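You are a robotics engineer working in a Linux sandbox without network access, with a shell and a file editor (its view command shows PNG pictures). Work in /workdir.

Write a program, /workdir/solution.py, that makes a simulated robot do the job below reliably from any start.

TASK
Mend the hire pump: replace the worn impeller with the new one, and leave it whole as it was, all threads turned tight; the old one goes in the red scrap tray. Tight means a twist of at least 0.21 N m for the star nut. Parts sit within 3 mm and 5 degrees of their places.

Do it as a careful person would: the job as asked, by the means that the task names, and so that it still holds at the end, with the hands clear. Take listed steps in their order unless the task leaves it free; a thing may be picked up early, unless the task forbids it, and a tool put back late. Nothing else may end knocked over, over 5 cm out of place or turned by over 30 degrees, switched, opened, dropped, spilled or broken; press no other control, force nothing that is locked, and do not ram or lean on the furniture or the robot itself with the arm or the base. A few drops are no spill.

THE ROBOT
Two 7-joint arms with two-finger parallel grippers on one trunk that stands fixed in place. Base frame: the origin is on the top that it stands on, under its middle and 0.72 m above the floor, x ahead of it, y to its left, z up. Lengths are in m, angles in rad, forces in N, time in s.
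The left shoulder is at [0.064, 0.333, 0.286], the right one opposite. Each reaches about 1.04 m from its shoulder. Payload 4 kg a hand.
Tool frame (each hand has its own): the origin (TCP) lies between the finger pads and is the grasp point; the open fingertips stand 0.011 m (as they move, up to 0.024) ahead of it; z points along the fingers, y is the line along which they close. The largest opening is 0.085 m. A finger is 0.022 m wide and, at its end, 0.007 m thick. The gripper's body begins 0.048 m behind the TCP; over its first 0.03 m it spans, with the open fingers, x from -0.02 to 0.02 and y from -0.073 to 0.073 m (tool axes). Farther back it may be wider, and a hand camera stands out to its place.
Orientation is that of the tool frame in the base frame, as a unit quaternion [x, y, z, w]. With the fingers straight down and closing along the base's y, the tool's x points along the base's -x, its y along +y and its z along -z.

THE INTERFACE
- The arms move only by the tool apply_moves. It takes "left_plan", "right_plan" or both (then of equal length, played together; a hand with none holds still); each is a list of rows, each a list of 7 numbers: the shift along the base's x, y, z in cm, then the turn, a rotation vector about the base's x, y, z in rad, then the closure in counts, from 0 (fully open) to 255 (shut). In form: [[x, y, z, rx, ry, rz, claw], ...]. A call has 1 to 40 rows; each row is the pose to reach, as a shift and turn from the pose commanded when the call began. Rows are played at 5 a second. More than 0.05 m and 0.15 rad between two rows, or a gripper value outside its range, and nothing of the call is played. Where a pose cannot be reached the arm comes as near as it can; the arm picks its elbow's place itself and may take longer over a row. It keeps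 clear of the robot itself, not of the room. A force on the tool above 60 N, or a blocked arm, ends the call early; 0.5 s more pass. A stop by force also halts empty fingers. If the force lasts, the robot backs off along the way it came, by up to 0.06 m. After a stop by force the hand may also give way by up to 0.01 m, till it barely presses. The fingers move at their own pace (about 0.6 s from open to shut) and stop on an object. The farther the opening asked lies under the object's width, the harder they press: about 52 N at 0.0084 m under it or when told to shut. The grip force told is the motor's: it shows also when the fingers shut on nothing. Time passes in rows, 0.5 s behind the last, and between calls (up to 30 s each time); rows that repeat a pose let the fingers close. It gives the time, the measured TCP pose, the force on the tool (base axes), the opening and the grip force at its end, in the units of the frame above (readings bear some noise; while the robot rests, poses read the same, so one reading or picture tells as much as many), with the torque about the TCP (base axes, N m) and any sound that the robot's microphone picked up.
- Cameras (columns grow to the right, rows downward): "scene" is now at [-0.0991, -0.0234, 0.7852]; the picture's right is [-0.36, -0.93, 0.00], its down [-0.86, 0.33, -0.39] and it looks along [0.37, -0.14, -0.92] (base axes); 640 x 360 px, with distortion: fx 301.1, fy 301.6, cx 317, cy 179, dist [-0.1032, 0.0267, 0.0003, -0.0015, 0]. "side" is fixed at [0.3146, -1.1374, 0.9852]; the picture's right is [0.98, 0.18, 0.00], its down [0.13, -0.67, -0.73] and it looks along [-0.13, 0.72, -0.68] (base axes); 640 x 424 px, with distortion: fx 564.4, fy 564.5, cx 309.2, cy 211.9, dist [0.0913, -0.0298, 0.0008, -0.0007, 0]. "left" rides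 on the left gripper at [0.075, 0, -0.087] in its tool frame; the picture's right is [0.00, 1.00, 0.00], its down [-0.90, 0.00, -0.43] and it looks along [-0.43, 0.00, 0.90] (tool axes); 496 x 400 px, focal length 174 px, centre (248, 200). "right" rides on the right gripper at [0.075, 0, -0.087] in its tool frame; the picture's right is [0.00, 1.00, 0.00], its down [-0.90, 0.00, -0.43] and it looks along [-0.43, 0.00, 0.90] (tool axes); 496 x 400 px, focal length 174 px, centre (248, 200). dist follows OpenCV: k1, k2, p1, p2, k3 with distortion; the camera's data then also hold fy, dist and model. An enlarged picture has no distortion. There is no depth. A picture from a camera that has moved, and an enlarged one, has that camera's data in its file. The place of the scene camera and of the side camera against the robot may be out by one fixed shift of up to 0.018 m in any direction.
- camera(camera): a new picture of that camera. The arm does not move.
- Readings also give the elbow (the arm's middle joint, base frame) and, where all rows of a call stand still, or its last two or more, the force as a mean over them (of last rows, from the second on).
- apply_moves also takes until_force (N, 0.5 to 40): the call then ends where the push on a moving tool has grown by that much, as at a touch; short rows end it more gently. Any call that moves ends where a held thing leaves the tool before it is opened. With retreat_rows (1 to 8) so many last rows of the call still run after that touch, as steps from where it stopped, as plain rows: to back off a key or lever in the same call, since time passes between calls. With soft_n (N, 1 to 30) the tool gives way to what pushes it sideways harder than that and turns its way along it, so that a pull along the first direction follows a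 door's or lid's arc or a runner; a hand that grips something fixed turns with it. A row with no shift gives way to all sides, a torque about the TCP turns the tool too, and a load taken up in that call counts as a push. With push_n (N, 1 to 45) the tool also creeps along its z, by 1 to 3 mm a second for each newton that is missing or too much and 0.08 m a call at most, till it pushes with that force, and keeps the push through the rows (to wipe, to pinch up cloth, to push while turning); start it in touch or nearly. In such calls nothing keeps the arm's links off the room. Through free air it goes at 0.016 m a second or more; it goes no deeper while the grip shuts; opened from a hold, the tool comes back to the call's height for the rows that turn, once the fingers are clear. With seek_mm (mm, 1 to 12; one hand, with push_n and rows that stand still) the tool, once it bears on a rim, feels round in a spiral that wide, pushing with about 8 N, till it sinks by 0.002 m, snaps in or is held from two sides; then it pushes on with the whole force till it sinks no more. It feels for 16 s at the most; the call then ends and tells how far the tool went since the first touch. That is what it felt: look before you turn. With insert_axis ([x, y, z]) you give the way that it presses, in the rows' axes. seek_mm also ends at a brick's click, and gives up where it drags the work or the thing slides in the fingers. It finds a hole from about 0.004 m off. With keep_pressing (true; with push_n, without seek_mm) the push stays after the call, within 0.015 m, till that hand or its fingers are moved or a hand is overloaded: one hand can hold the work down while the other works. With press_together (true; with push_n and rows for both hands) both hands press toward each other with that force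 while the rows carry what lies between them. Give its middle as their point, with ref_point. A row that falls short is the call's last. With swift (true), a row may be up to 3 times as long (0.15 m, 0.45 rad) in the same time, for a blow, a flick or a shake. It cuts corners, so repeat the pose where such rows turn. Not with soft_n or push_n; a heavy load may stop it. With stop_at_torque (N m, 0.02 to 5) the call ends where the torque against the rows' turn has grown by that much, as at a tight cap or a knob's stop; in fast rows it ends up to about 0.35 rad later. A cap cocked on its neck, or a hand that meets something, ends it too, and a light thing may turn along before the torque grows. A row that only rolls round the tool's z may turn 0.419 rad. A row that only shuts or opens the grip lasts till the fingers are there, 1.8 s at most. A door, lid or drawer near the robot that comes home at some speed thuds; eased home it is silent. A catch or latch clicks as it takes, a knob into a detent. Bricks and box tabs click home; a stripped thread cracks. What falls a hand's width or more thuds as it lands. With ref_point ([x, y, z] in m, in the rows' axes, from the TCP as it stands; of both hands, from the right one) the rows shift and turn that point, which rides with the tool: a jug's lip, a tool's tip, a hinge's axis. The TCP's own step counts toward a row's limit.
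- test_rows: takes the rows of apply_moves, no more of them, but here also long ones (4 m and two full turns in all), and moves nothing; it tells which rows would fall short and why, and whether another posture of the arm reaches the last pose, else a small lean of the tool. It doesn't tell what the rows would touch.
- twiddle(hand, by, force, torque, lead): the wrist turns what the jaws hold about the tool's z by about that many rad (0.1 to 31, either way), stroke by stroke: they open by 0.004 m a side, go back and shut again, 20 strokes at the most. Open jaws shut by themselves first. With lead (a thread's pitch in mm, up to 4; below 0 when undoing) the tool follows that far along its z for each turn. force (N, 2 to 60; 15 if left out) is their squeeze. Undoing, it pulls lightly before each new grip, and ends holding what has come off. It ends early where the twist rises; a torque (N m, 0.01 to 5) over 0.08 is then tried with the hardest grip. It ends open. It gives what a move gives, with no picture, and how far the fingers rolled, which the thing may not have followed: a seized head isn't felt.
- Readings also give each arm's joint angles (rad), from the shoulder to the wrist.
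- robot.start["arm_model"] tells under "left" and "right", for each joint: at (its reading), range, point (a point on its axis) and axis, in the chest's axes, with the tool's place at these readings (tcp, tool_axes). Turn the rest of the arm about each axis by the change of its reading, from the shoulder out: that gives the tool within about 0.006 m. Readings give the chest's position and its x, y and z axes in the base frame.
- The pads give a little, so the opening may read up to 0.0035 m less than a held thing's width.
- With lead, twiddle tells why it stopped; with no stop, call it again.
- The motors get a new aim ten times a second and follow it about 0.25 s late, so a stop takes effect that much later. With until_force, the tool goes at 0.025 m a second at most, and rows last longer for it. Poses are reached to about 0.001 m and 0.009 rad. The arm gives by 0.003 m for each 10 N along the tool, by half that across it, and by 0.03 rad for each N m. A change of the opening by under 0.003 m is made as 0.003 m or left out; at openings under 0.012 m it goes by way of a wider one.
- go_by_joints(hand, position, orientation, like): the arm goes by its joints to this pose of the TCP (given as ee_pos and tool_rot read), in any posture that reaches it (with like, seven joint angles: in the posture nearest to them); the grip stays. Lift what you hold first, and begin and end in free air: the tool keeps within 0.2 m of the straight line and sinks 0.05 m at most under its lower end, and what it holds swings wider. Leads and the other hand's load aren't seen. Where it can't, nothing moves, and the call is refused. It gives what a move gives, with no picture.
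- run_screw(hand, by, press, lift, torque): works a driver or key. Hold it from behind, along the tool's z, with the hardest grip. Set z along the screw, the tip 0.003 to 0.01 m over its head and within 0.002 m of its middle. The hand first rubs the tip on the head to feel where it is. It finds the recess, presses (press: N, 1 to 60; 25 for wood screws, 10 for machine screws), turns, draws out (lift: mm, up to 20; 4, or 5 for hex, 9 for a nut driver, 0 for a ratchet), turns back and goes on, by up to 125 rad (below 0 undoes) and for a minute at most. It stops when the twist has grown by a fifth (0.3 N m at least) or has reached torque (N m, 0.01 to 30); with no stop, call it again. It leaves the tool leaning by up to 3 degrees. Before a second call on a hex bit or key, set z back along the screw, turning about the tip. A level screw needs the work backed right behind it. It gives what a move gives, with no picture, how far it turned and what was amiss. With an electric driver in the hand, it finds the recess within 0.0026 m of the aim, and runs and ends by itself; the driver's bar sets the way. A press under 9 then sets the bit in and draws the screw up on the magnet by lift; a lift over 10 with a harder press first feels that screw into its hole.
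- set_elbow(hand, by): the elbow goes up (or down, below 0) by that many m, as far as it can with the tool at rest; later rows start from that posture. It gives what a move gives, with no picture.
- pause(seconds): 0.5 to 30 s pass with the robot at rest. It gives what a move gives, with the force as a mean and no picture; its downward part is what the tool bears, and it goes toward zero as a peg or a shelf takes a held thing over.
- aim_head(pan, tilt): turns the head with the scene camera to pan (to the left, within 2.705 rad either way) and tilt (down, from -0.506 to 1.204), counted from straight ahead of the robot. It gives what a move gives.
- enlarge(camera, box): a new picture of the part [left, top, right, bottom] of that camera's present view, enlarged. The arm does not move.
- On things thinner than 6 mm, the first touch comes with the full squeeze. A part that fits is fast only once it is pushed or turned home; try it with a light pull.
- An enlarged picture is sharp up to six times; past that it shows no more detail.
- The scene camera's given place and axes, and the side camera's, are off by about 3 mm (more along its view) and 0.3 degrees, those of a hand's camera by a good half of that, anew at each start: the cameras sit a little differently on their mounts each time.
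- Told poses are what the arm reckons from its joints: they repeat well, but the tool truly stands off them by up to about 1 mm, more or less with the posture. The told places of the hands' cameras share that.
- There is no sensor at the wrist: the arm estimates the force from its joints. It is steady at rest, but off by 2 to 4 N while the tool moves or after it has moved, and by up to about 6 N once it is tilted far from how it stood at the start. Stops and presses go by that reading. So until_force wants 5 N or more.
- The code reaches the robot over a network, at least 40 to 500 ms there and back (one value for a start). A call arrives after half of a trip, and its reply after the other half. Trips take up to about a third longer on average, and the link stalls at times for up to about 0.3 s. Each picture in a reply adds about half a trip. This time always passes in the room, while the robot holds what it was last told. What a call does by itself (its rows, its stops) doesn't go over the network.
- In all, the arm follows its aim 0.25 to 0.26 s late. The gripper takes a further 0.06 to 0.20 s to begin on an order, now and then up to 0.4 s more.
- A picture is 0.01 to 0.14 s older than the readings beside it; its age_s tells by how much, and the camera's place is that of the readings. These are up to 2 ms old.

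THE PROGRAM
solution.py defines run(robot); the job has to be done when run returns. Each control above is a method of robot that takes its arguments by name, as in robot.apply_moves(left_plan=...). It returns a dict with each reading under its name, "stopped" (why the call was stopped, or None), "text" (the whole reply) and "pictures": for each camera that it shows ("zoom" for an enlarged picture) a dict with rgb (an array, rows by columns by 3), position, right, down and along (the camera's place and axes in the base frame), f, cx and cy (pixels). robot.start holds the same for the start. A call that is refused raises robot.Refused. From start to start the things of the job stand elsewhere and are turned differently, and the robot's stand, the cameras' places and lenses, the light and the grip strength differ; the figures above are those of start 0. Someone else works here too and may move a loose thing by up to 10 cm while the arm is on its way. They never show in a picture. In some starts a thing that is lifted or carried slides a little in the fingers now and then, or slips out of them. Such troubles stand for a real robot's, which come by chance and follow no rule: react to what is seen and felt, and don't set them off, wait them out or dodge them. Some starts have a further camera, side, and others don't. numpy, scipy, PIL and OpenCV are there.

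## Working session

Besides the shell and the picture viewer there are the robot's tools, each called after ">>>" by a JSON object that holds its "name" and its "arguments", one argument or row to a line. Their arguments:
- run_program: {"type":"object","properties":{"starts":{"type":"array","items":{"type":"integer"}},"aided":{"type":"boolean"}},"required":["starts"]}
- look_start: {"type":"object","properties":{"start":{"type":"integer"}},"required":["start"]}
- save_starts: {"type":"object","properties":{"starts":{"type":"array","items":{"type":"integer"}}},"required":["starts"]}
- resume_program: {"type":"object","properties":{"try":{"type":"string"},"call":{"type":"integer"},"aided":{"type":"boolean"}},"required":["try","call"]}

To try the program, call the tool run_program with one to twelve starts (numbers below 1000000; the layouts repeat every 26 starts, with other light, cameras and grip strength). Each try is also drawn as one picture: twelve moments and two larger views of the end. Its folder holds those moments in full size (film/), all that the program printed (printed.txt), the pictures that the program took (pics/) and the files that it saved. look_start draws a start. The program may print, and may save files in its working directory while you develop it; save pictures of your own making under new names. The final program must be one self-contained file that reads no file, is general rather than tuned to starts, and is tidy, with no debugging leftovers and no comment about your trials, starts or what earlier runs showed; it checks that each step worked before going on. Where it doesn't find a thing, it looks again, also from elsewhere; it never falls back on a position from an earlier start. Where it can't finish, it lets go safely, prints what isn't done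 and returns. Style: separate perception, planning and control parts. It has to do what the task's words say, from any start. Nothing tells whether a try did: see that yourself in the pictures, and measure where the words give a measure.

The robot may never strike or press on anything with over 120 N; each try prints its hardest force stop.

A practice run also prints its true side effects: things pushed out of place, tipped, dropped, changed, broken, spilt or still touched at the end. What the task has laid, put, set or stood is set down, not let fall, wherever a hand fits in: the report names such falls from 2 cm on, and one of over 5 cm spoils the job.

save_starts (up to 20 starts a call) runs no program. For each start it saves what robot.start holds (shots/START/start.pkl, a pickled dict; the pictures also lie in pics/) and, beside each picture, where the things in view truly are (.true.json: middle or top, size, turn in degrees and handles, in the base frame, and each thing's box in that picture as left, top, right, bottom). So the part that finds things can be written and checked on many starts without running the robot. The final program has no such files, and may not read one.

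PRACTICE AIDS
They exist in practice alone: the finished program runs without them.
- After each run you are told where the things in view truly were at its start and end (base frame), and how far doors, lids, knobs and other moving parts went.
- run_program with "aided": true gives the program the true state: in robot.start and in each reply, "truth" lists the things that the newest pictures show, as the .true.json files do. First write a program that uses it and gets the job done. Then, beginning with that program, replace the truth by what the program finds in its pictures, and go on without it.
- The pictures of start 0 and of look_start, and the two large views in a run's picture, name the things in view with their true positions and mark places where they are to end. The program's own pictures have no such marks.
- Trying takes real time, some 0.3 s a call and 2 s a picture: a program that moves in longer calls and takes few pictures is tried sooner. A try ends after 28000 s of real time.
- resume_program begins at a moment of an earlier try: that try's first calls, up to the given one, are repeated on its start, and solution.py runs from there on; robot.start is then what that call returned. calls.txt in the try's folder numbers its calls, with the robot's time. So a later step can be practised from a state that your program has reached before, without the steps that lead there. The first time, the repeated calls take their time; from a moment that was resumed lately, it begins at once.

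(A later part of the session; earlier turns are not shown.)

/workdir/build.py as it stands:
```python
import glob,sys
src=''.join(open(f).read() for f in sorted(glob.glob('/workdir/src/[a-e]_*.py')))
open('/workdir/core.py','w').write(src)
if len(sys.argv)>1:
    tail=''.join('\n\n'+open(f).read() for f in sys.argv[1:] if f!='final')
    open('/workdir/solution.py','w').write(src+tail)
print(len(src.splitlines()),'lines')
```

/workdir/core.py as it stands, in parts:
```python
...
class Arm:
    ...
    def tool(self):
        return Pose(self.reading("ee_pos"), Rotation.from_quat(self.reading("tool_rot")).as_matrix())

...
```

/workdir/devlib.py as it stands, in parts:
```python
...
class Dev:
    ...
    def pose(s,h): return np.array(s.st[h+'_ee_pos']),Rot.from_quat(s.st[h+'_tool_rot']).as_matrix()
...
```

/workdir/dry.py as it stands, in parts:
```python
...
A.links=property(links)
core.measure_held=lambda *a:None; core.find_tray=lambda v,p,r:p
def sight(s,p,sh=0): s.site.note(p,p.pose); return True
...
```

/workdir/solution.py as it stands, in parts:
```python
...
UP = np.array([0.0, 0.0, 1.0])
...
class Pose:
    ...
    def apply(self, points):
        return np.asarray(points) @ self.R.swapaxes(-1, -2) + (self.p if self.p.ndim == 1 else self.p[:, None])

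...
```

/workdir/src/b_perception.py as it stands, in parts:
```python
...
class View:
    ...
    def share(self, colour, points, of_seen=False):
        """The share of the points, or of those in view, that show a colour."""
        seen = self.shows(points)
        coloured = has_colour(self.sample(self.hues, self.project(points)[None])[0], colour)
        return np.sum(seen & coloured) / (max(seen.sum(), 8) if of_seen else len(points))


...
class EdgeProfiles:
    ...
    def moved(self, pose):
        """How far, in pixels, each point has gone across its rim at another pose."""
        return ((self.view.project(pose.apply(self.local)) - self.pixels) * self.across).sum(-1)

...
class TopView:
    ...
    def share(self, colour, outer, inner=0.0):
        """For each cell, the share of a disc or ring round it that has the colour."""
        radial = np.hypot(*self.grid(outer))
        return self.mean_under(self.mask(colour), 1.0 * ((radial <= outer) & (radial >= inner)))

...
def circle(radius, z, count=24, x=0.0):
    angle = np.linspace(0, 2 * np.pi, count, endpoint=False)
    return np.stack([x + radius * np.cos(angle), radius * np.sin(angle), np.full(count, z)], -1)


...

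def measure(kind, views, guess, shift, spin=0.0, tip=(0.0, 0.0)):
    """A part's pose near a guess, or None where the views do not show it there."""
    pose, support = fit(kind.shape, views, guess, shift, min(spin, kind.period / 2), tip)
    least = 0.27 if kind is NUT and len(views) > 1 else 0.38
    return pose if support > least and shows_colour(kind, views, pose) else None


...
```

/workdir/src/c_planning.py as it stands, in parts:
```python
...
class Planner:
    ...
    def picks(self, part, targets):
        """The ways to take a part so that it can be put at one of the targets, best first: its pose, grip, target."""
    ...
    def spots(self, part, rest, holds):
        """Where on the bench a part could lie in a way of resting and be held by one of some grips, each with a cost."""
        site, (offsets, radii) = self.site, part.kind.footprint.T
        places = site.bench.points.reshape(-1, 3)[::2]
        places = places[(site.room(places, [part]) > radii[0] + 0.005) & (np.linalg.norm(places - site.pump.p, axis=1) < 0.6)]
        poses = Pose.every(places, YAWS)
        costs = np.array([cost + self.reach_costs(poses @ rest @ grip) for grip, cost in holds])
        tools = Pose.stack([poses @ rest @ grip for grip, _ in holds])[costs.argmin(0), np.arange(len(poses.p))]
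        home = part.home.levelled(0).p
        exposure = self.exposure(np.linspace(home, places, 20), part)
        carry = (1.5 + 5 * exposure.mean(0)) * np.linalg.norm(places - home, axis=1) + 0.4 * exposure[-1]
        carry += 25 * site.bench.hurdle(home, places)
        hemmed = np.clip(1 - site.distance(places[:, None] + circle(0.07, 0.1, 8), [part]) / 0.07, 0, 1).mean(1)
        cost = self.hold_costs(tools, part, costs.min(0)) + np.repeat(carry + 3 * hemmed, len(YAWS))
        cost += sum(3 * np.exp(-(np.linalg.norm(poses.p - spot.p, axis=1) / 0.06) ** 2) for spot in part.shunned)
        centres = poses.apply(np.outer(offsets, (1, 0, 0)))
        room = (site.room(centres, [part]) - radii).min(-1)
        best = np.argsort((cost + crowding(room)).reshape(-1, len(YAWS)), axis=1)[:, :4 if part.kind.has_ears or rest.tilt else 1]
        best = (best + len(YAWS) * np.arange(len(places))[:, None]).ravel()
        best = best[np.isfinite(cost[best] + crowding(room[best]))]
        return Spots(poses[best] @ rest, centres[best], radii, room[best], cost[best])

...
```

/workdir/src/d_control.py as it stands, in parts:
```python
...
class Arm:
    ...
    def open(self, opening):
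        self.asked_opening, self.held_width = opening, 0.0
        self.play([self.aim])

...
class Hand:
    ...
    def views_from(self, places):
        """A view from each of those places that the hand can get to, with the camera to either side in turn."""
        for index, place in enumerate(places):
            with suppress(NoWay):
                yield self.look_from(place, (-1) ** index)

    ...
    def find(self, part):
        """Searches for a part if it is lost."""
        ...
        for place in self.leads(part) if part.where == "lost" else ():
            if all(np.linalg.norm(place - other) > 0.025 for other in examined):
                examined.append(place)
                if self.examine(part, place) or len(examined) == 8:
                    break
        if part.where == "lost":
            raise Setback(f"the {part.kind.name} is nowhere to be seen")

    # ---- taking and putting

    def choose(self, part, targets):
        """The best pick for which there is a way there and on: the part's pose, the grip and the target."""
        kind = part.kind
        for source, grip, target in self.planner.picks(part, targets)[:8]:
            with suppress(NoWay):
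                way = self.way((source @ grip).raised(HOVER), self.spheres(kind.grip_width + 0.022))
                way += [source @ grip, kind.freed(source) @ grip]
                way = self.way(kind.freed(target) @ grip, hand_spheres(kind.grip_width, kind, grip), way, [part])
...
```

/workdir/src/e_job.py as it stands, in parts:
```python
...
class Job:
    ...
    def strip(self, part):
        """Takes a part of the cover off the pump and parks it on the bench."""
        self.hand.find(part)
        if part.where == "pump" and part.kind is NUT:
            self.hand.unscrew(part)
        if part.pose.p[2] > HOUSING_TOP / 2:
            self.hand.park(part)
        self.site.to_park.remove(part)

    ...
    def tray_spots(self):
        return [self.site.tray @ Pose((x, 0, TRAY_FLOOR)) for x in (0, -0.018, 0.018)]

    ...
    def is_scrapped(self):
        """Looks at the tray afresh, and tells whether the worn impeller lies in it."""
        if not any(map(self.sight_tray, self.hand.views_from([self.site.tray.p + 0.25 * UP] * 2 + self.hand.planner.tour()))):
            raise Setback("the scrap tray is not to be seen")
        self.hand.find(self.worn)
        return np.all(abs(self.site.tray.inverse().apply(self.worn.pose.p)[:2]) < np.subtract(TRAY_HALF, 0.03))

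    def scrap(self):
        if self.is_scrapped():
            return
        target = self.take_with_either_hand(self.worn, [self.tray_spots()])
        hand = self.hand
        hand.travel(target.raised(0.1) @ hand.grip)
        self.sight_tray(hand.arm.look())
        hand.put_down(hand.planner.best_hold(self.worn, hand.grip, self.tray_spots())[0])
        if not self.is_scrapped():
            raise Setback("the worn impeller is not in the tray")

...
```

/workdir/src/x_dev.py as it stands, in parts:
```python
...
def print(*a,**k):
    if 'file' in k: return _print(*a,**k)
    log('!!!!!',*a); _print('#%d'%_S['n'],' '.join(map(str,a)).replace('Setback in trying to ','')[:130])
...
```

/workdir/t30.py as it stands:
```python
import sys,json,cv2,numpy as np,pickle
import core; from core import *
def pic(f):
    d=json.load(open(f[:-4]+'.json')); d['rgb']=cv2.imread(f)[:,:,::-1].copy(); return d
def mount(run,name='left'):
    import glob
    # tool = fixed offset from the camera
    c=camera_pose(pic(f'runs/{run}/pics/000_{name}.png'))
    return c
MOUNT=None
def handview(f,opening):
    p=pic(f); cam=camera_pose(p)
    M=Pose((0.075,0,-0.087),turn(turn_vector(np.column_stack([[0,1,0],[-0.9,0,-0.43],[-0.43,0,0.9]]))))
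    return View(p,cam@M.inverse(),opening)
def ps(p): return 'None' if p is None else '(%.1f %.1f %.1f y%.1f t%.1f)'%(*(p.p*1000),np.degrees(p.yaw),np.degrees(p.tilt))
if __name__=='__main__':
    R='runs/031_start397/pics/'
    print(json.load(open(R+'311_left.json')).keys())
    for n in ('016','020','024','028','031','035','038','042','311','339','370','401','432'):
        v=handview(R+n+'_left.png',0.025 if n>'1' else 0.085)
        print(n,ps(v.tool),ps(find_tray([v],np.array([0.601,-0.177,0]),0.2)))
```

View /tmp/m.png

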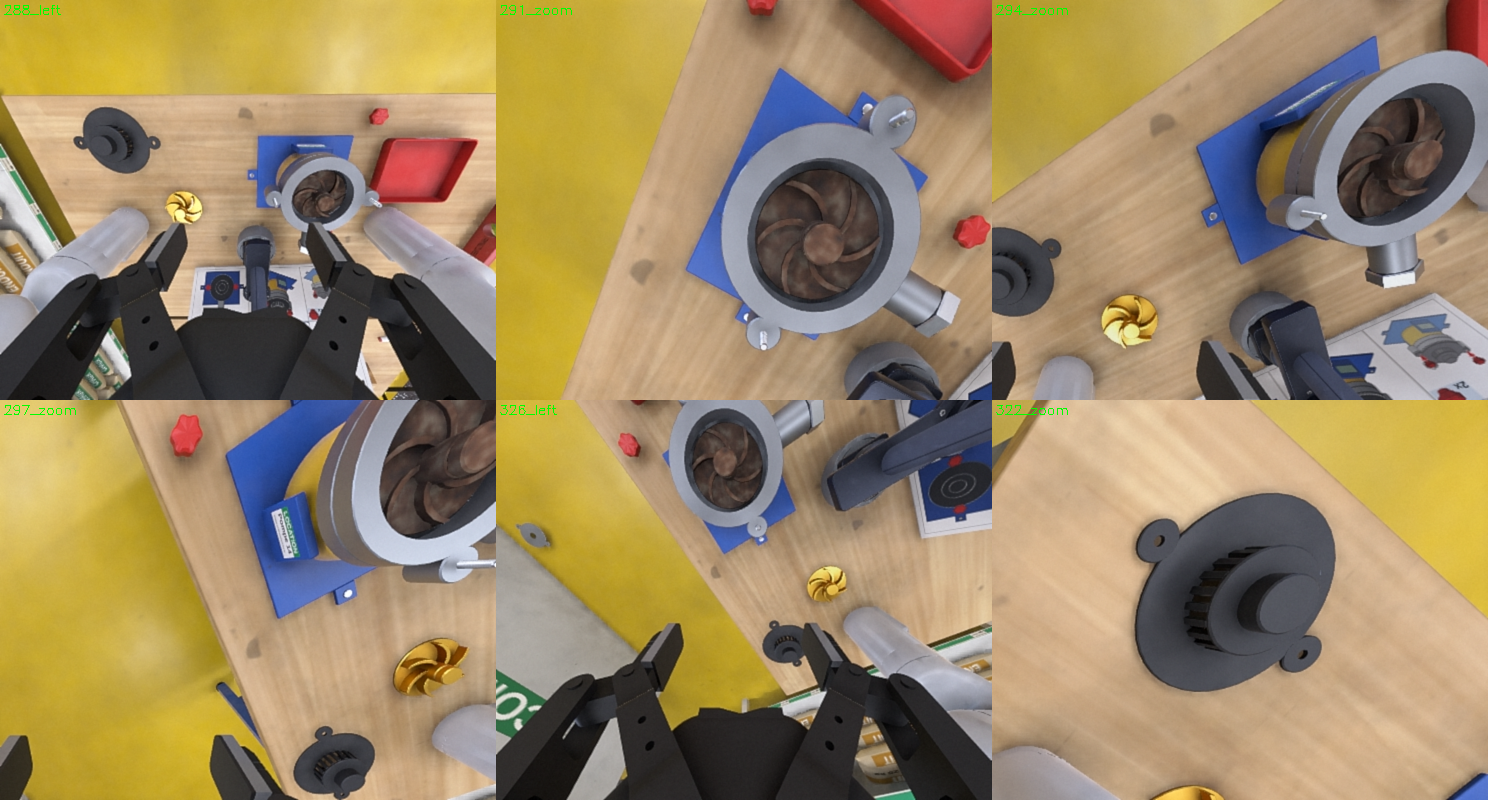

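>>> {"name": "run_program", "arguments": {
  "starts": [2014,2015,2016,2017,2018,2019,2020,2021,2022,2023,2024,2025]
}}

```text
start 2014: the program ran to its end; ended at 964 s after 605 calls; force stops 0; side effects: none; picture: runs/038_start2014/film.png
truly, at the start (base frame, m): wear plate middle [0.19, 0.0, 0.146], turned 90.0 degrees; strainer middle [0.19, 0.0, 0.163], turned 90.0 degrees; new impeller middle [0.012, 0.201, 0.018], turned -110.0 degrees; star nut middle [0.19, -0.078, 0.155], turned 90.0 degrees; star nut middle [0.19, 0.078, 0.155], turned 90.0 degrees; scrap top [0.2, -0.25, 0.004], turned 90.0 degrees
truly, at the end (base frame, m): wear plate middle [0.19, -0.001, 0.146], turned 90.0 degrees; strainer middle [0.191, 0.0, 0.163], turned 90.0 degrees; new impeller middle [0.19, 0.0, 0.132], turned 24.0 degrees; star nut middle [0.19, -0.078, 0.155], turned 166.0 degrees; star nut middle [0.19, 0.078, 0.155], turned 42.0 degrees; worn impeller middle [0.202, -0.234, 0.022], turned 91.0 degrees; scrap top [0.2, -0.25, 0.004], turned 90.0 degrees
The pump has its new impeller and is whole and tight; the worn one lies in the scrap tray.

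start 2015: the program ran to its end; ended at 952 s after 619 calls; force stops 0; side effects: none; picture: runs/038_start2015/film.png
truly, at the start (base frame, m): wear plate middle [0.417, -0.007, 0.146], turned 135.0 degrees; strainer middle [0.417, -0.007, 0.163], turned 135.0 degrees; new impeller middle [0.296, 0.158, 0.018], turned 73.0 degrees; star nut middle [0.472, -0.062, 0.155], turned 135.0 degrees; star nut middle [0.362, 0.048, 0.155], turned 135.0 degrees; scrap top [0.601, -0.177, 0.004], turned 135.0 degrees; leaflet middle [0.228, -0.185, 0.133], turned 140.0 degrees; red scrap tray middle [0.601, -0.177, 0.015], turned 135.0 degrees
truly, at the end (base frame, m): wear plate middle [0.417, -0.007, 0.146], turned 135.0 degrees; strainer middle [0.417, -0.008, 0.163], turned 135.0 degrees; new impeller middle [0.417, -0.007, 0.132], turned 28.0 degrees; star nut middle [0.472, -0.062, 0.155], turned -136.0 degrees; star nut middle [0.362, 0.048, 0.155], turned -136.0 degrees; worn impeller middle [0.587, -0.165, 0.022], turned 135.0 degrees; scrap top [0.601, -0.177, 0.004], turned 135.0 degrees; electric cross screwdriver middle [0.024, -0.909, 0.159], turned -45.0 degrees; leaflet middle [-0.107, -0.531, 0.133], turned -45.0 degrees; way bar (green end pushed in: it drives in; red: o middle [0.021, -0.913, 0.108], slid to 0.005 (shut -0.005, open 0.005)
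truly, parts that move: way bar (green end pushed in: it drives in; red: o slides from -5 (shut) to 5 (open) mm: 5 at the start, 5 to 5 on the way, 5 at the end
Setback in trying to take off the star nut: the arm fell short
The pump has its new impeller and is whole and tight; the worn one lies in the scrap tray.

start 2016: the program ran to its end; ended at 887 s after 605 calls; force stops 0; side effects: none; picture: runs/038_start2016/film.png
truly, at the start (base frame, m): wear plate middle [0.417, -0.007, 0.146], turned 135.0 degrees; strainer middle [0.417, -0.007, 0.163], turned 135.0 degrees; new impeller middle [0.276, 0.14, 0.018], turned 180.0 degrees; star nut middle [0.472, -0.062, 0.155], turned 135.0 degrees; star nut middle [0.362, 0.048, 0.155], turned 135.0 degrees; scrap top [0.601, -0.177, 0.004], turned 135.0 degrees; leaflet middle [0.27, -0.183, 0.133], turned 146.0 degrees
truly, at the end (base frame, m): wear plate middle [0.418, -0.008, 0.146], turned 135.0 degrees; strainer middle [0.416, -0.006, 0.163], turned 135.0 degrees; new impeller middle [0.417, -0.007, 0.132], turned -121.0 degrees; star nut middle [0.472, -0.062, 0.155], turned -150.0 degrees; star nut middle [0.362, 0.048, 0.155], turned -134.0 degrees; worn impeller middle [0.59, -0.162, 0.022], turned 135.0 degrees; scrap top [0.601, -0.177, 0.004], turned 135.0 degrees; electric cross screwdriver middle [0.024, -0.909, 0.159], turned -45.0 degrees; leaflet middle [-0.107, -0.531, 0.133], turned -45.0 degrees; way bar (green end pushed in: it drives in; red: o middle [0.021, -0.913, 0.108], slid to 0.005 (shut -0.005, open 0.005)
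truly, parts that move: way bar (green end pushed in: it drives in; red: o slides from -5 (shut) to 5 (open) mm: 5 at the start, 5 to 5 on the way, 5 at the end
The pump has its new impeller and is whole and tight; the worn one lies in the scrap tray.

start 2017: the program ran to its end; ended at 965 s after 703 calls; force stops 0; side effects: none; picture: runs/038_start2017/film.png
truly, at the start (base frame, m): wear plate middle [0.11, -0.1, 0.146], turned -90.0 degrees; strainer middle [0.11, -0.1, 0.163], turned -90.0 degrees; new impeller middle [0.213, -0.282, 0.018], turned 57.0 degrees; star nut middle [0.11, -0.022, 0.155], turned -90.0 degrees; star nut middle [0.11, -0.178, 0.155], turned -90.0 degrees; scrap top [0.1, 0.15, 0.004], turned -90.0 degrees; leaflet middle [0.457, -0.2, 0.133], turned -102.0 degrees
truly, at the end (base frame, m): wear plate middle [0.11, -0.1, 0.146], turned -90.0 degrees; strainer middle [0.109, -0.099, 0.163], turned -90.0 degrees; new impeller middle [0.11, -0.1, 0.132], turned 57.0 degrees; star nut middle [0.11, -0.022, 0.155], turned -65.0 degrees; star nut middle [0.11, -0.178, 0.155], turned -97.0 degrees; worn impeller middle [0.101, 0.13, 0.022], turned -60.0 degrees; scrap top [0.1, 0.15, 0.004], turned -90.0 degrees
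The pump has its new impeller and is whole and tight; the worn one lies in the scrap tray.

start 2018: the program ran to its end; ended at 944 s after 590 calls; force stops 0; side effects: none; picture: runs/038_start2018/film.png
truly, at the start (base frame, m): wear plate middle [0.417, -0.007, 0.146], turned 135.0 degrees; strainer middle [0.417, -0.007, 0.163], turned 135.0 degrees; new impeller middle [0.265, 0.159, 0.018], turned -118.0 degrees; star nut middle [0.472, -0.062, 0.155], turned 135.0 degrees; star nut middle [0.362, 0.048, 0.155], turned 135.0 degrees; scrap top [0.601, -0.177, 0.004], turned 135.0 degrees; leaflet middle [0.24, -0.211, 0.133], turned 147.0 degrees
truly, at the end (base frame, m): wear plate middle [0.417, -0.006, 0.146], turned 135.0 degrees; strainer middle [0.417, -0.006, 0.163], turned 135.0 degrees; new impeller middle [0.417, -0.007, 0.132], turned 152.0 degrees; star nut middle [0.472, -0.062, 0.155], turned -149.0 degrees; star nut middle [0.362, 0.048, 0.155], turned -94.0 degrees; worn impeller middle [0.59, -0.163, 0.022], turned 136.0 degrees; scrap top [0.601, -0.177, 0.004], turned 135.0 degrees; electric cross screwdriver middle [0.024, -0.909, 0.159], turned -45.0 degrees; leaflet middle [-0.107, -0.531, 0.133], turned -45.0 degrees; way bar (green end pushed in: it drives in; red: o middle [0.021, -0.913, 0.108], slid to 0.005 (shut -0.005, open 0.005)
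truly, parts that move: way bar (green end pushed in: it drives in; red: o slides from -5 (shut) to 5 (open) mm: 5 at the start, 5 to 5 on the way, 5 at the end
The pump has its new impeller and is whole and tight; the worn one lies in the scrap tray.

start 2019: the program ran to its end; ended at 1155 s after 685 calls; force stops 0; side effects: none; picture: runs/038_start2019/film.png
truly, at the start (base frame, m): wear plate middle [0.346, -0.007, 0.146], turned 135.0 degrees; strainer middle [0.346, -0.007, 0.163], turned 135.0 degrees; new impeller middle [0.233, 0.158, 0.018], turned 93.0 degrees; star nut middle [0.402, -0.062, 0.155], turned 135.0 degrees; star nut middle [0.291, 0.048, 0.155], turned 135.0 degrees; scrap top [0.53, -0.177, 0.004], turned 135.0 degrees; leaflet middle [0.27, -0.247, 0.133], turned 147.0 degrees
truly, at the end (base frame, m): wear plate middle [0.347, -0.008, 0.146], turned 135.0 degrees; strainer middle [0.347, -0.008, 0.163], turned 135.0 degrees; new impeller middle [0.346, -0.007, 0.132], turned 121.0 degrees; star nut middle [0.402, -0.062, 0.155], turned -140.0 degrees; star nut middle [0.291, 0.048, 0.155], turned 112.0 degrees; worn impeller middle [0.517, -0.164, 0.022], turned 135.0 degrees; scrap top [0.531, -0.177, 0.004], turned 135.0 degrees; electric cross screwdriver middle [-0.046, -0.909, 0.159], turned -45.0 degrees
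Setback in trying to take off the wear plate: something is in the way
Setback in trying to take off the wear plate: something is in the way
Setback in trying to take off the wear plate: something is in the way
Setback in trying to take off the wear plate: something is in the way
Setback in trying to take off the wear plate: something is in the way
The pump has its new impeller and is whole and tight; the worn one lies in the scrap tray.

start 2020: the program ran to its end; ended at 1093 s after 701 calls; force stops 0; side effects: none; picture: runs/038_start2020/film.png
truly, at the start (base frame, m): wear plate middle [0.11, -0.1, 0.146], turned -90.0 degrees; strainer middle [0.11, -0.1, 0.163], turned -90.0 degrees; new impeller middle [0.191, -0.266, 0.018], turned -62.0 degrees; star nut middle [0.11, -0.022, 0.155], turned -90.0 degrees; star nut middle [0.11, -0.178, 0.155], turned -90.0 degrees; scrap top [0.1, 0.15, 0.004], turned -90.0 degrees; leaflet middle [0.483, -0.067, 0.133], turned -96.0 degrees
truly, at the end (base frame, m): wear plate middle [0.11, -0.101, 0.146], turned -90.0 degrees; strainer middle [0.109, -0.101, 0.163], turned -90.0 degrees; new impeller middle [0.11, -0.1, 0.132], turned -62.0 degrees; star nut middle [0.11, -0.022, 0.155], turned -61.0 degrees; star nut middle [0.11, -0.178, 0.155], turned -120.0 degrees; worn impeller middle [0.099, 0.13, 0.022], turned -60.0 degrees; scrap top [0.1, 0.15, 0.004], turned -90.0 degrees
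Setback in trying to take off the wear plate: it slipped out of the fingers
The pump has its new impeller and is whole and tight; the worn one lies in the scrap tray.

start 2021: the program ran to its end; ended at 984 s after 630 calls; force stops 0; side effects: none; picture: runs/038_start2021/film.png
truly, at the start (base frame, m): wear plate middle [0.417, -0.007, 0.146], turned 135.0 degrees; strainer middle [0.417, -0.007, 0.163], turned 135.0 degrees; new impeller middle [0.294, 0.196, 0.018], turned -132.0 degrees; star nut middle [0.472, -0.062, 0.155], turned 135.0 degrees; star nut middle [0.362, 0.048, 0.155], turned 135.0 degrees; scrap top [0.601, -0.177, 0.004], turned 135.0 degrees; leaflet middle [0.309, -0.304, 0.133], turned 131.0 degrees
truly, at the end (base frame, m): wear plate middle [0.416, -0.007, 0.146], turned 135.0 degrees; strainer middle [0.417, -0.006, 0.163], turned 135.0 degrees; new impeller middle [0.417, -0.007, 0.132], turned -147.0 degrees; star nut middle [0.472, -0.062, 0.155], turned -165.0 degrees; star nut middle [0.362, 0.048, 0.155], turned -126.0 degrees; worn impeller middle [0.612, -0.19, 0.022], turned -122.0 degrees; scrap top [0.601, -0.177, 0.004], turned 135.0 degrees; electric cross screwdriver middle [0.024, -0.909, 0.159], turned -45.0 degrees; leaflet middle [-0.107, -0.531, 0.133], turned -45.0 degrees; way bar (green end pushed in: it drives in; red: o middle [0.021, -0.913, 0.108], slid to 0.005 (shut -0.005, open 0.005)
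truly, parts that move: way bar (green end pushed in: it drives in; red: o slides from -5 (shut) to 5 (open) mm: 5 at the start, 5 to 5 on the way, 5 at the end
Setback in trying to take off the star nut: the arm fell short
Setback in trying to put the worn impeller in the scrap tray: it slipped out of the fingers
The pump has its new impeller and is whole and tight; the worn one lies in the scrap tray.

start 2022: the program ran to its end; ended at 984 s after 602 calls; force stops 0; side effects: none; picture: runs/038_start2022/film.png
truly, at the start (base frame, m): wear plate middle [0.417, -0.007, 0.146], turned 135.0 degrees; strainer middle [0.417, -0.007, 0.163], turned 135.0 degrees; new impeller middle [0.168, 0.086, 0.018], turned 141.0 degrees; star nut middle [0.472, -0.062, 0.155], turned 135.0 degrees; star nut middle [0.362, 0.048, 0.155], turned 135.0 degrees; scrap top [0.601, -0.177, 0.004], turned 135.0 degrees; leaflet middle [0.291, -0.247, 0.133], turned 127.0 degrees
truly, at the end (base frame, m): wear plate middle [0.418, -0.007, 0.146], turned 135.0 degrees; strainer middle [0.418, -0.007, 0.163], turned 135.0 degrees; new impeller middle [0.417, -0.007, 0.132], turned 96.0 degrees; star nut middle [0.472, -0.062, 0.155], turned -152.0 degrees; star nut middle [0.362, 0.048, 0.155], turned -135.0 degrees; worn impeller middle [0.589, -0.166, 0.022], turned 136.0 degrees; scrap top [0.601, -0.177, 0.004], turned 135.0 degrees; electric cross screwdriver middle [0.024, -0.909, 0.159], turned -45.0 degrees; leaflet middle [-0.107, -0.531, 0.133], turned -45.0 degrees; way bar (green end pushed in: it drives in; red: o middle [0.021, -0.913, 0.108], slid to 0.005 (shut -0.005, open 0.005)
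truly, parts that move: way bar (green end pushed in: it drives in; red: o slides from -5 (shut) to 5 (open) mm: 5 at the start, 5 to 5 on the way, 5 at the end
The pump has its new impeller and is whole and tight; the worn one lies in the scrap tray.

start 2023: the program ran to its end; ended at 942 s after 606 calls; force stops 0; side effects: none; picture: runs/038_start2023/film.png
truly, at the start (base frame, m): wear plate middle [0.417, -0.007, 0.146], turned 135.0 degrees; strainer middle [0.417, -0.007, 0.163], turned 135.0 degrees; new impeller middle [0.22, 0.143, 0.018], turned 107.0 degrees; star nut middle [0.472, -0.062, 0.155], turned 135.0 degrees; star nut middle [0.362, 0.048, 0.155], turned 135.0 degrees; scrap top [0.601, -0.177, 0.004], turned 135.0 degrees; leaflet middle [0.291, -0.236, 0.133], turned 147.0 degrees
truly, at the end (base frame, m): wear plate middle [0.418, -0.006, 0.146], turned 135.0 degrees; strainer middle [0.418, -0.007, 0.163], turned 135.0 degrees; new impeller middle [0.417, -0.007, 0.132], turned 93.0 degrees; star nut middle [0.472, -0.062, 0.155], turned -151.0 degrees; star nut middle [0.362, 0.048, 0.155], turned 121.0 degrees; worn impeller middle [0.591, -0.164, 0.022], turned 135.0 degrees; scrap top [0.601, -0.177, 0.004], turned 135.0 degrees; electric cross screwdriver middle [0.024, -0.909, 0.159], turned -45.0 degrees; leaflet middle [-0.107, -0.531, 0.133], turned -45.0 degrees; way bar (green end pushed in: it drives in; red: o middle [0.021, -0.913, 0.108], slid to 0.005 (shut -0.005, open 0.005)
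truly, parts that move: way bar (green end pushed in: it drives in; red: o slides from -5 (shut) to 5 (open) mm: 5 at the start, 5 to 5 on the way, 5 at the end
The pump has its new impeller and is whole and tight; the worn one lies in the scrap tray.

start 2024: the program ran to its end; ended at 1031 s after 635 calls; force stops 0; side effects: none; picture: runs/038_start2024/film.png
truly, at the start (base frame, m): wear plate middle [0.417, -0.007, 0.146], turned 135.0 degrees; strainer middle [0.417, -0.007, 0.163], turned 135.0 degrees; new impeller middle [0.186, 0.149, 0.018], turned -56.0 degrees; star nut middle [0.472, -0.062, 0.155], turned 135.0 degrees; star nut middle [0.362, 0.048, 0.155], turned 135.0 degrees; scrap top [0.601, -0.177, 0.004], turned 135.0 degrees; leaflet middle [0.236, -0.17, 0.133], turned 138.0 degrees
truly, at the end (base frame, m): wear plate middle [0.418, -0.007, 0.146], turned 135.0 degrees; strainer middle [0.418, -0.008, 0.163], turned 135.0 degrees; new impeller middle [0.417, -0.007, 0.132], turned -41.0 degrees; star nut middle [0.472, -0.062, 0.155], turned -137.0 degrees; star nut middle [0.362, 0.048, 0.155], turned -121.0 degrees; worn impeller middle [0.591, -0.165, 0.022], turned 132.0 degrees; scrap top [0.601, -0.177, 0.004], turned 135.0 degrees; electric cross screwdriver middle [0.024, -0.909, 0.159], turned -45.0 degrees; leaflet middle [-0.107, -0.531, 0.133], turned -45.0 degrees; way bar (green end pushed in: it drives in; red: o middle [0.021, -0.913, 0.108], slid to 0.005 (shut -0.005, open 0.005)
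truly, parts that move: way bar (green end pushed in: it drives in; red: o slides from -5 (shut) to 5 (open) mm: 5 at the start, 5 to 5 on the way, 5 at the end
Setback in trying to take off the strainer: it slipped out of the fingers
The pump has its new impeller and is whole and tight; the worn one lies in the scrap tray.

start 2025: the program ran to its end; ended at 1000 s after 689 calls; force stops 0; side effects: none; picture: runs/038_start2025/film.png
truly, at the start (base frame, m): wear plate middle [0.11, -0.1, 0.146], turned -90.0 degrees; strainer middle [0.11, -0.1, 0.163], turned -90.0 degrees; new impeller middle [0.192, -0.322, 0.018], turned 107.0 degrees; star nut middle [0.11, -0.022, 0.155], turned -90.0 degrees; star nut middle [0.11, -0.178, 0.155], turned -90.0 degrees; scrap top [0.1, 0.15, 0.004], turned -90.0 degrees; leaflet middle [0.503, -0.119, 0.133], turned -89.0 degrees
truly, at the end (base frame, m): wear plate middle [0.111, -0.099, 0.146], turned -90.0 degrees; strainer middle [0.11, -0.099, 0.163], turned -90.0 degrees; new impeller middle [0.11, -0.1, 0.132], turned 1.0 degrees; star nut middle [0.11, -0.022, 0.155], turned -74.0 degrees; star nut middle [0.11, -0.178, 0.155], turned -157.0 degrees; worn impeller middle [0.102, 0.132, 0.022], turned -45.0 degrees; scrap top [0.1, 0.15, 0.004], turned -90.0 degrees
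The pump has its new impeller and is whole and tight; the worn one lies in the scrap tray.
```

```bash
cd /workdir && grep -n "T new impeller\|=====\|< survey" runs/036_start1031/log.txt | head -14 | cut -c1-190; cat > t37.py <<'E'
from t30 import *
import glob,os
run,a,b=sys.argv[1],int(sys.argv[2]),int(sys.argv[3])
for f in sorted(glob.glob(f'runs/{run}/pics/*.png')):
    n=os.path.basename(f)
    if a<int(n[:3])<b and 'scene' not in n and 'side' not in n: print(n[:-4],np.round(handview(f,0.05).tool.p*1000).astype(int).tolist(),end=' | ')
print()
E
python3 t37.py 038_start2019 240 400; python3 t37.py 038_start2021 60 420;  python3 t37.py 038_start2015 60 300
```

```text
1:===== find the pump real 0
8:===== survey the bench real 12
14:      T new impeller (0.233, 0.158, 0.018) 93.0 0 [0.0, 0.036]
75:  < survey ('(346.7 -7.6 0.0 y135.3 t0.0)', '[-0.0 0.6 -3.8 -0.5 -0.1 -0.1]', '(531.3 -176.4 0.0 y135.2 t0.0)', '(232.7 159.8 0.0 y0.0 t0.0)')
76:===== take off the star nut real 91
172:===== take off the star nut real 263
266:      T new impeller (0.228, 0.16, 0.018) 93.0 0 [0.0, 0.036]
270:===== take off the strainer real 425
296:      T new impeller (0.155, 0.189, 0.018) 90.0 0 [0.0, 0.036]
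311:===== take off the wear plate real 464
366:===== put the worn impeller in the scrap tray real 528
418:===== fit the new impeller real 562
485:      T new impeller (0.346, -0.007, 0.187) 107.0 0 [0.168, 0.205]
499:      T new impeller (0.346, -0.007, 0.133) 108.0 0 [0.115, 0.151]
249_zoom [320, 180, 64] | 254_zoom [321, 179, 89] | 274_zoom [2, 156, 95] | 279_zoom [3, 156, 121] | 297_zoom [141, 79, 66] | 305_zoom [151, 70, 64] | 312_zoom [133, 89, 64] | 321_zoom [165, 63, 65] | 328_zoom [156, 71, 65] | 340_zoom [-63, -167, 64] | 345_zoom [-64, -168, 89] | 352_left [529, -107, 249] | 366_left [517, -165, 150] | 369_zoom [517, -165, 85] | 374_zoom [517, -165, 109] | 378_left [530, -107, 250] | 388_zoom [233, 157, 107] | 391_left [230, 157, 300] | 394_zoom [337, 231, 123] | 399_zoom [216, 38, 123] | 
153_zoom [449, -210, 63] | 159_zoom [448, -210, 88] | 253_zoom [159, -40, 64] | 258_zoom [161, -40, 88] | 274_zoom [92, 166, 95] | 279_zoom [90, 168, 122] | 294_zoom [209, 70, 65] | 299_zoom [208, 71, 91] | 304_left [528, -105, 249] | 318_left [531, -105, 248] | 321_zoom [375, 17, 377] | 325_zoom [154, -16, 297] | 328_zoom [425, 254, 297] | 334_zoom [392, -23, 235] | 343_left [608, -185, 152] | 347_zoom [608, -185, 86] | 352_zoom [611, -188, 111] | 355_left [529, -107, 250] | 366_zoom [288, 199, 106] | 376_zoom [415, -7, 215] | 383_zoom [417, -6, 220] | 408_zoom [208, 70, 90] | 417_zoom [415, -7, 200] | 
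165_zoom [600, -20, 64] | 171_zoom [601, -20, 89] | 255_zoom [219, 60, 64] | 260_zoom [221, 61, 89] | 277_zoom [234, 270, 95] | 282_zoom [235, 269, 120] | 298_zoom [112, 127, 68] | 
```

```bash
cd /workdir && cp solution.py /workdir/v_038_final.txt && python3 - <<'E'
p='src/c_planning.py'; s=open(p).read()
s=s.replace("cost += sum(3 * np.exp(-(np.linalg.norm(poses.p - spot.p, axis=1) / 0.06) ** 2) for spot in part.shunned)",
"cost += sum(6 * np.exp(-(np.linalg.norm(poses.p - spot.p, axis=1) / (radii[0] + 0.025)) ** 2) for spot in part.shunned)")
open(p,'w').write(s)
p='src/b_perception.py'; s=open(p).read()
s=s.replace('''def measure(kind, views, guess,''','''def is_gone(kind, view, pose):
    """Whether a view shows bare wood where a part was."""
    return view.share("wood", pose.apply(circle(0.5 * kind.disc[0], kind.middle))) > 0.7


def measure(kind, views, guess,''')
open(p,'w').write(s)
p='src/d_control.py'; s=open(p).read()
s=s.replace('''    # ---- taking and putting
''','''    def review(self):
        """Looks over the loose parts, and searches for any that has been moved."""
        for part in self.site.parts:
            if part.where == "loose" and any(is_gone(part.kind, view, part.pose) for view in self.views_from([part.pose.p + 0.3 * UP])):
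                part.where = "lost"
            self.find(part)

    # ---- taking and putting
''')
open(p,'w').write(s)
p='src/e_job.py'; s=open(p).read()
s=s.replace('''        """Takes a part of the cover off the pump and parks it on the bench."""
        self.hand.find(part)
''','''        """Takes a part of the cover off the pump and parks it on the bench."""
        self.hand.review()
''')
s=s.replace('''    def scrap(self):
        if self.is_scrapped():
            return
''','''    def scrap(self):
        """Sets the worn impeller down in the tray, unless it already lies there out of the fingers' reach."""
        if self.is_scrapped() and not self.hand.planner.picks(self.worn, self.tray_spots()):
            return
''')
open(p,'w').write(s)
E
sed -i 's/^core.measure_held=lambda \*a:None;/core.is_gone=lambda *a:False; core.measure_held=lambda *a:None;/' dry.py
python3 build.py; timeout 560 python3 dry.py 2>&1 | tail -30
```

```text
1988 lines
036_start104 20 1403 0 []
036_start521 20 1429 0 []
024_start2 18 1380 0 []
025_start3 17 1265 0 []
030_start4 19 1407 0 []
036_start1019 18 1360 0 []
036_start500 20 1335 0 []
036_start397 17 1300 0 []
036_start1022 18 1324 0 []
025_start9 21 1417 0 []
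026_start10 20 1521 0 []
036_start1025 19 1292 0 []
024_start12 20 1294 0 []
036_start1027 19 1284 0 []
036_start1028 19 1283 0 []
024_start15 20 1408 0 []
036_start1030 21 1310 0 []
036_start1031 41 1441 0 []
024_start18 24 1518 0 []
030_start19 19 1343 0 []
030_start20 17 1369 0 []
030_start21 18 1276 0 []
030_start22 18 1277 0 []
029_start23 27 1402 0 []
036_start1012 20 1289 0 []
024_start25 22 1372 0 []
```

```bash
cd /workdir && ls && wc -l src/*.py && diff <(cat v_038_final.txt) solution.py | head -5; cat build.py
```

```text
__pycache__
build.py
core.py
dbg.py
devlib.py
dry.py
lg.py
lq.sh
mont.py
pics
runs
shots
slips.py
solution.py
src
start0
t1.py
t10.py
t11.py
t12.py
t13.py
t14.py
t15.py
t16.py
t17.py
t18.py
t19.py
t2.py
t20.py
t21.py
t22.py
t23.py
t24.py
t25.py
t26.py
t27.py
t28.py
t3.py
t30.py
t31.py
t32.py
t33.py
t34.py
t35.py
t36.py
t37.py
t4.py
t5.py
t6.py
t7.py
t8.py
t9.py
tools_dump.py
topview.py
tq.py
v_038_final.txt
   294 src/a_geometry.py
   518 src/b_perception.py
   454 src/c_planning.py
   526 src/d_control.py
   196 src/e_job.py
    88 src/x_dev.py
    12 src/x_resume.py
    40 src/x_survey.py
    19 src/x_t.py
    11 src/x_u.py
  2158 total
import glob,sys
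src=''.join(open(f).read() for f in sorted(glob.glob('/workdir/src/[a-e]_*.py')))
open('/workdir/core.py','w').write(src)
if len(sys.argv)>1:
    tail=''.join('\n\n'+open(f).read() for f in sys.argv[1:] if f!='final')
    open('/workdir/solution.py','w').write(src+tail)
print(len(src.splitlines()),'lines')
```

```bash
cd /workdir && cat src/e_job.py
```

```text
# =================================================================== the job

class Job:
    """The repair, step by step. Each step begins with an empty hand and can be tried again after a setback."""
    ATTEMPTS = 8

    def __init__(self, robot):
        self.rig = Rig(robot)
        arms = [Arm(self.rig, name) for name in ("left", "right")]
        self.site = Site([arm.reach.shoulder for arm in arms])
        self.worker, self.helper = (Hand(arm, self.site) for arm in arms)
        self.hand, self.site.idle_arm = self.worker, self.helper.arm.links
        self.nuts = [Part(NUT, Pose(), Pose(), "pump") for _ in range(2)]
        self.strainer, self.wear_plate, self.worn = (Part(kind, Pose(), Pose(), "pump")
                                                     for kind in (STRAINER, WEAR_PLATE, WORN_IMPELLER))
        self.new = Part(NEW_IMPELLER, Pose(), Pose(), "lost")
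        self.cover = [*self.nuts, self.strainer, self.wear_plate]
        self.first_views = [View(robot.start["pictures"][name]) for name in ("scene", "left", "right")]

    def steps(self):
        return [("find the pump", self.find_pump), ("survey the bench", self.survey),
                *[(f"take off the {part.kind.name}", partial(self.strip, part)) for part in self.cover],
                ("put the worn impeller in the scrap tray", self.scrap),
                ("fit the new impeller", partial(self.fit, self.new)),
                ("press the new impeller home", lambda: self.hand.press_home(self.new)),
                *[(f"refit the {part.kind.name}", partial(self.fit, part)) for part in (self.wear_plate, self.strainer)],
                *[("screw a star nut tight", partial(self.screw_on, nut)) for nut in self.nuts],
                ("take the hand away", lambda: self.hand.rest())]

    def run(self):
        steps = self.steps()
        for index, (name, step) in enumerate(steps):
            if not self.attempt(name, step):
                self.give_up()
                print("Not done:", "; ".join(name for name, _ in steps[index:]))
                return
        print("The pump has its new impeller and is whole and tight; the worn one lies in the scrap tray.")

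    def attempt(self, name, step):
        setback = None
        for _ in range(self.ATTEMPTS):
            try:
                if setback:
                    self.hand.recover(setback)
                self.hand.untwist()
                step()
                return True
            except Setback as error:
                setback = error
                print(f"Setback in trying to {name}: {error}")
        return False

    def give_up(self):
        """Lets go of what the hand holds, without letting it fall, and takes the hand away."""
        self.attempt("let go", lambda: self.hand.recover(None))
        self.attempt("take the hand away", self.hand.rest)

    def use(self, hand):
        """Changes hands; the one that was at work goes to rest."""
        if hand is not self.hand:
            self.hand.rest()
            self.hand, self.site.idle_arm = hand, self.hand.arm.links

    # ---- getting to know the site

    def find_pump(self):
        """Takes both arms out of the way, finds the pump from the head, and chooses the arm that can work on it."""
        self.use(self.helper)
        self.use(self.worker)
        views = chain(self.first_views[:1], map(self.rig.look, (0, -1, 1)))
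        self.site.pump = pump = next(filter(None, map(find_pump, views)), None)
        if pump is None:
            raise Setback("the pump is not to be seen")
        studs = pump.apply([(-STUD_X, 0, 0), (STUD_X, 0, 0)])
        self.worker, self.helper = sorted((self.worker, self.helper), key=lambda hand: hand.arm.reach.strain(studs))
        self.use(self.worker)

    def survey(self):
        """Maps the bench, measures the pump and calibrates the hand's camera on it."""
        site, hand, arm = self.site, self.hand, self.hand.arm
        pan = np.arctan2(site.pump.p[1], site.pump.p[0] + 0.1)
        far = [self.rig.look(pan + side) for side in (0, -1.2, 1.2)]
        others = [self.helper.arm.look()] + self.first_views
        near = list(hand.views_from(hand.planner.tour()))
        site.bench = Bench(far + near + others, site.blocks(), site.pump)
        close = []
        for roll, z in ((-2.1, 0.27), (-0.7, 0.25), (0.7, 0.27), (2.1, 0.25)):
            direction = arm.reach.swing(site.pump.p) + roll
            hand.travel(hand.planner.clear_above(tool_pose(site.pump.p + z * UP, direction) @ Pose((-0.03, 0, 0))))
            near.append(arm.look())
            close.append(arm.look(site.pump.apply(circle(0.1, 0.15))))
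        far.append(self.rig.look(1.35 * arm.reach.side))
        measured = calibrate(close, site.pump)
        if measured is None:
            raise Setback("the close views do not bear the pump out")
        shift = measured[0].p - fit(PUMP_LID, far[:1], site.pump, (0.008, 0.008, 0))[0].p
        site.pump, arm.correction = facing_outlet(measured[0], near), measured[1]
        for view in far + self.first_views[:1]:
            view.correct(np.array([*shift @ view.told.R, 0, 0, 0]))
        for view in near:
            view.correct(arm.correction)
        self.place_parts(far[:1] + near)
        site.bench = Bench(far + near + others, site.blocks(), site.pump)

    def place_parts(self, views):
        site = self.site
        for part in (self.strainer, self.wear_plate, self.worn, self.new):
            part.pose = part.home = site.pump.raised(part.kind.seat)
        for nut, side in zip(self.nuts, (-1, 1)):
            nut.pose = nut.home = site.pump @ Pose((side * STUD_X, 0, NUT.seat))
        site.parts, site.to_park = [*self.cover, self.worn, self.new], list(self.cover)
        site.tray = find_tray(views, site.pump, 0.5)
        if site.tray is None:
            raise Setback("the scrap tray is not to be seen")
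        site.note(self.new, next((pose for view in views for pose in locate(NEW_IMPELLER, view, site.pump.p, 0.6)), None))
        self.hand.find(self.new)

    # ---- taking the pump apart

    def strip(self, part):
        """Takes a part of the cover off the pump and parks it on the bench."""
        self.hand.review()
        if part.where == "pump" and part.kind is NUT:
            self.hand.unscrew(part)
        if part.pose.p[2] > HOUSING_TOP / 2:
            self.hand.park(part)
        self.site.to_park.remove(part)

    def take_with_either_hand(self, part, choices):
        """Takes a part, with the working hand if it can, for the first choice of targets that serves. Returns the target."""
        for hand, targets in product((self.worker, self.helper), filter(None, choices)):
            self.use(hand)
            with suppress(NoWay):
                return hand.take(part, targets)
        raise NoWay(f"neither hand can move the {part.kind.name}")

    def tray_spots(self):
        return [self.site.tray @ Pose((x, 0, TRAY_FLOOR)) for x in (0, -0.018, 0.018)]

    def sight_tray(self, view):
        """Whether a view shows the tray at or near where it was. Takes down its pose."""
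        tray = find_tray([view], self.site.tray, 0.2)
        self.site.tray = tray or self.site.tray
        return tray is not None

    def is_scrapped(self):
        """Looks at the tray afresh, and tells whether the worn impeller lies in it."""
        if not any(map(self.sight_tray, self.hand.views_from([self.site.tray.p + 0.25 * UP] * 2 + self.hand.planner.tour()))):
            raise Setback("the scrap tray is not to be seen")
        self.hand.find(self.worn)
        return np.all(abs(self.site.tray.inverse().apply(self.worn.pose.p)[:2]) < np.subtract(TRAY_HALF, 0.03))

    def scrap(self):
        """Sets the worn impeller down in the tray, unless it already lies there out of the fingers' reach."""
        if self.is_scrapped() and not self.hand.planner.picks(self.worn, self.tray_spots()):
            return
        target = self.take_with_either_hand(self.worn, [self.tray_spots()])
        hand = self.hand
        hand.travel(target.raised(0.1) @ hand.grip)
        self.sight_tray(hand.arm.look())
        hand.put_down(hand.planner.best_hold(self.worn, hand.grip, self.tray_spots())[0])
        if not self.is_scrapped():
            raise Setback("the worn impeller is not in the tray")

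    # ---- putting it together

    def fetch(self, part):
        """Sees to it that the working hand can take a part to the pump, by moving it or setting it upright if need be."""
        for _ in range(5):
            self.use(self.worker)
            self.hand.find(part)
            with suppress(NoWay):
                if part.where == "pump" or self.hand.choose(part, [part.home]):
                    return
            rests = [rest for rest in NUT_RESTS if rest.tilt < part.pose.tilt + 0.3] if part.kind is NUT else [Pose()]
            part.shunned.append(part.pose)
            target = self.take_with_either_hand(part, [self.hand.planner.handy_spots(part, rest) for rest in rests])
            self.hand.put_down(target)
        raise Setback(f"the {part.kind.name} cannot be brought to hand")

    def fit(self, part):
        self.fetch(part)
        if part.where != "pump":
            self.hand.fit(part)

    def screw_on(self, nut):
        self.fetch(nut)
        if nut.where != "pump":
            self.hand.start_nut(nut)
        self.hand.tighten(nut)


def run(robot):
    Job(robot).run()
```

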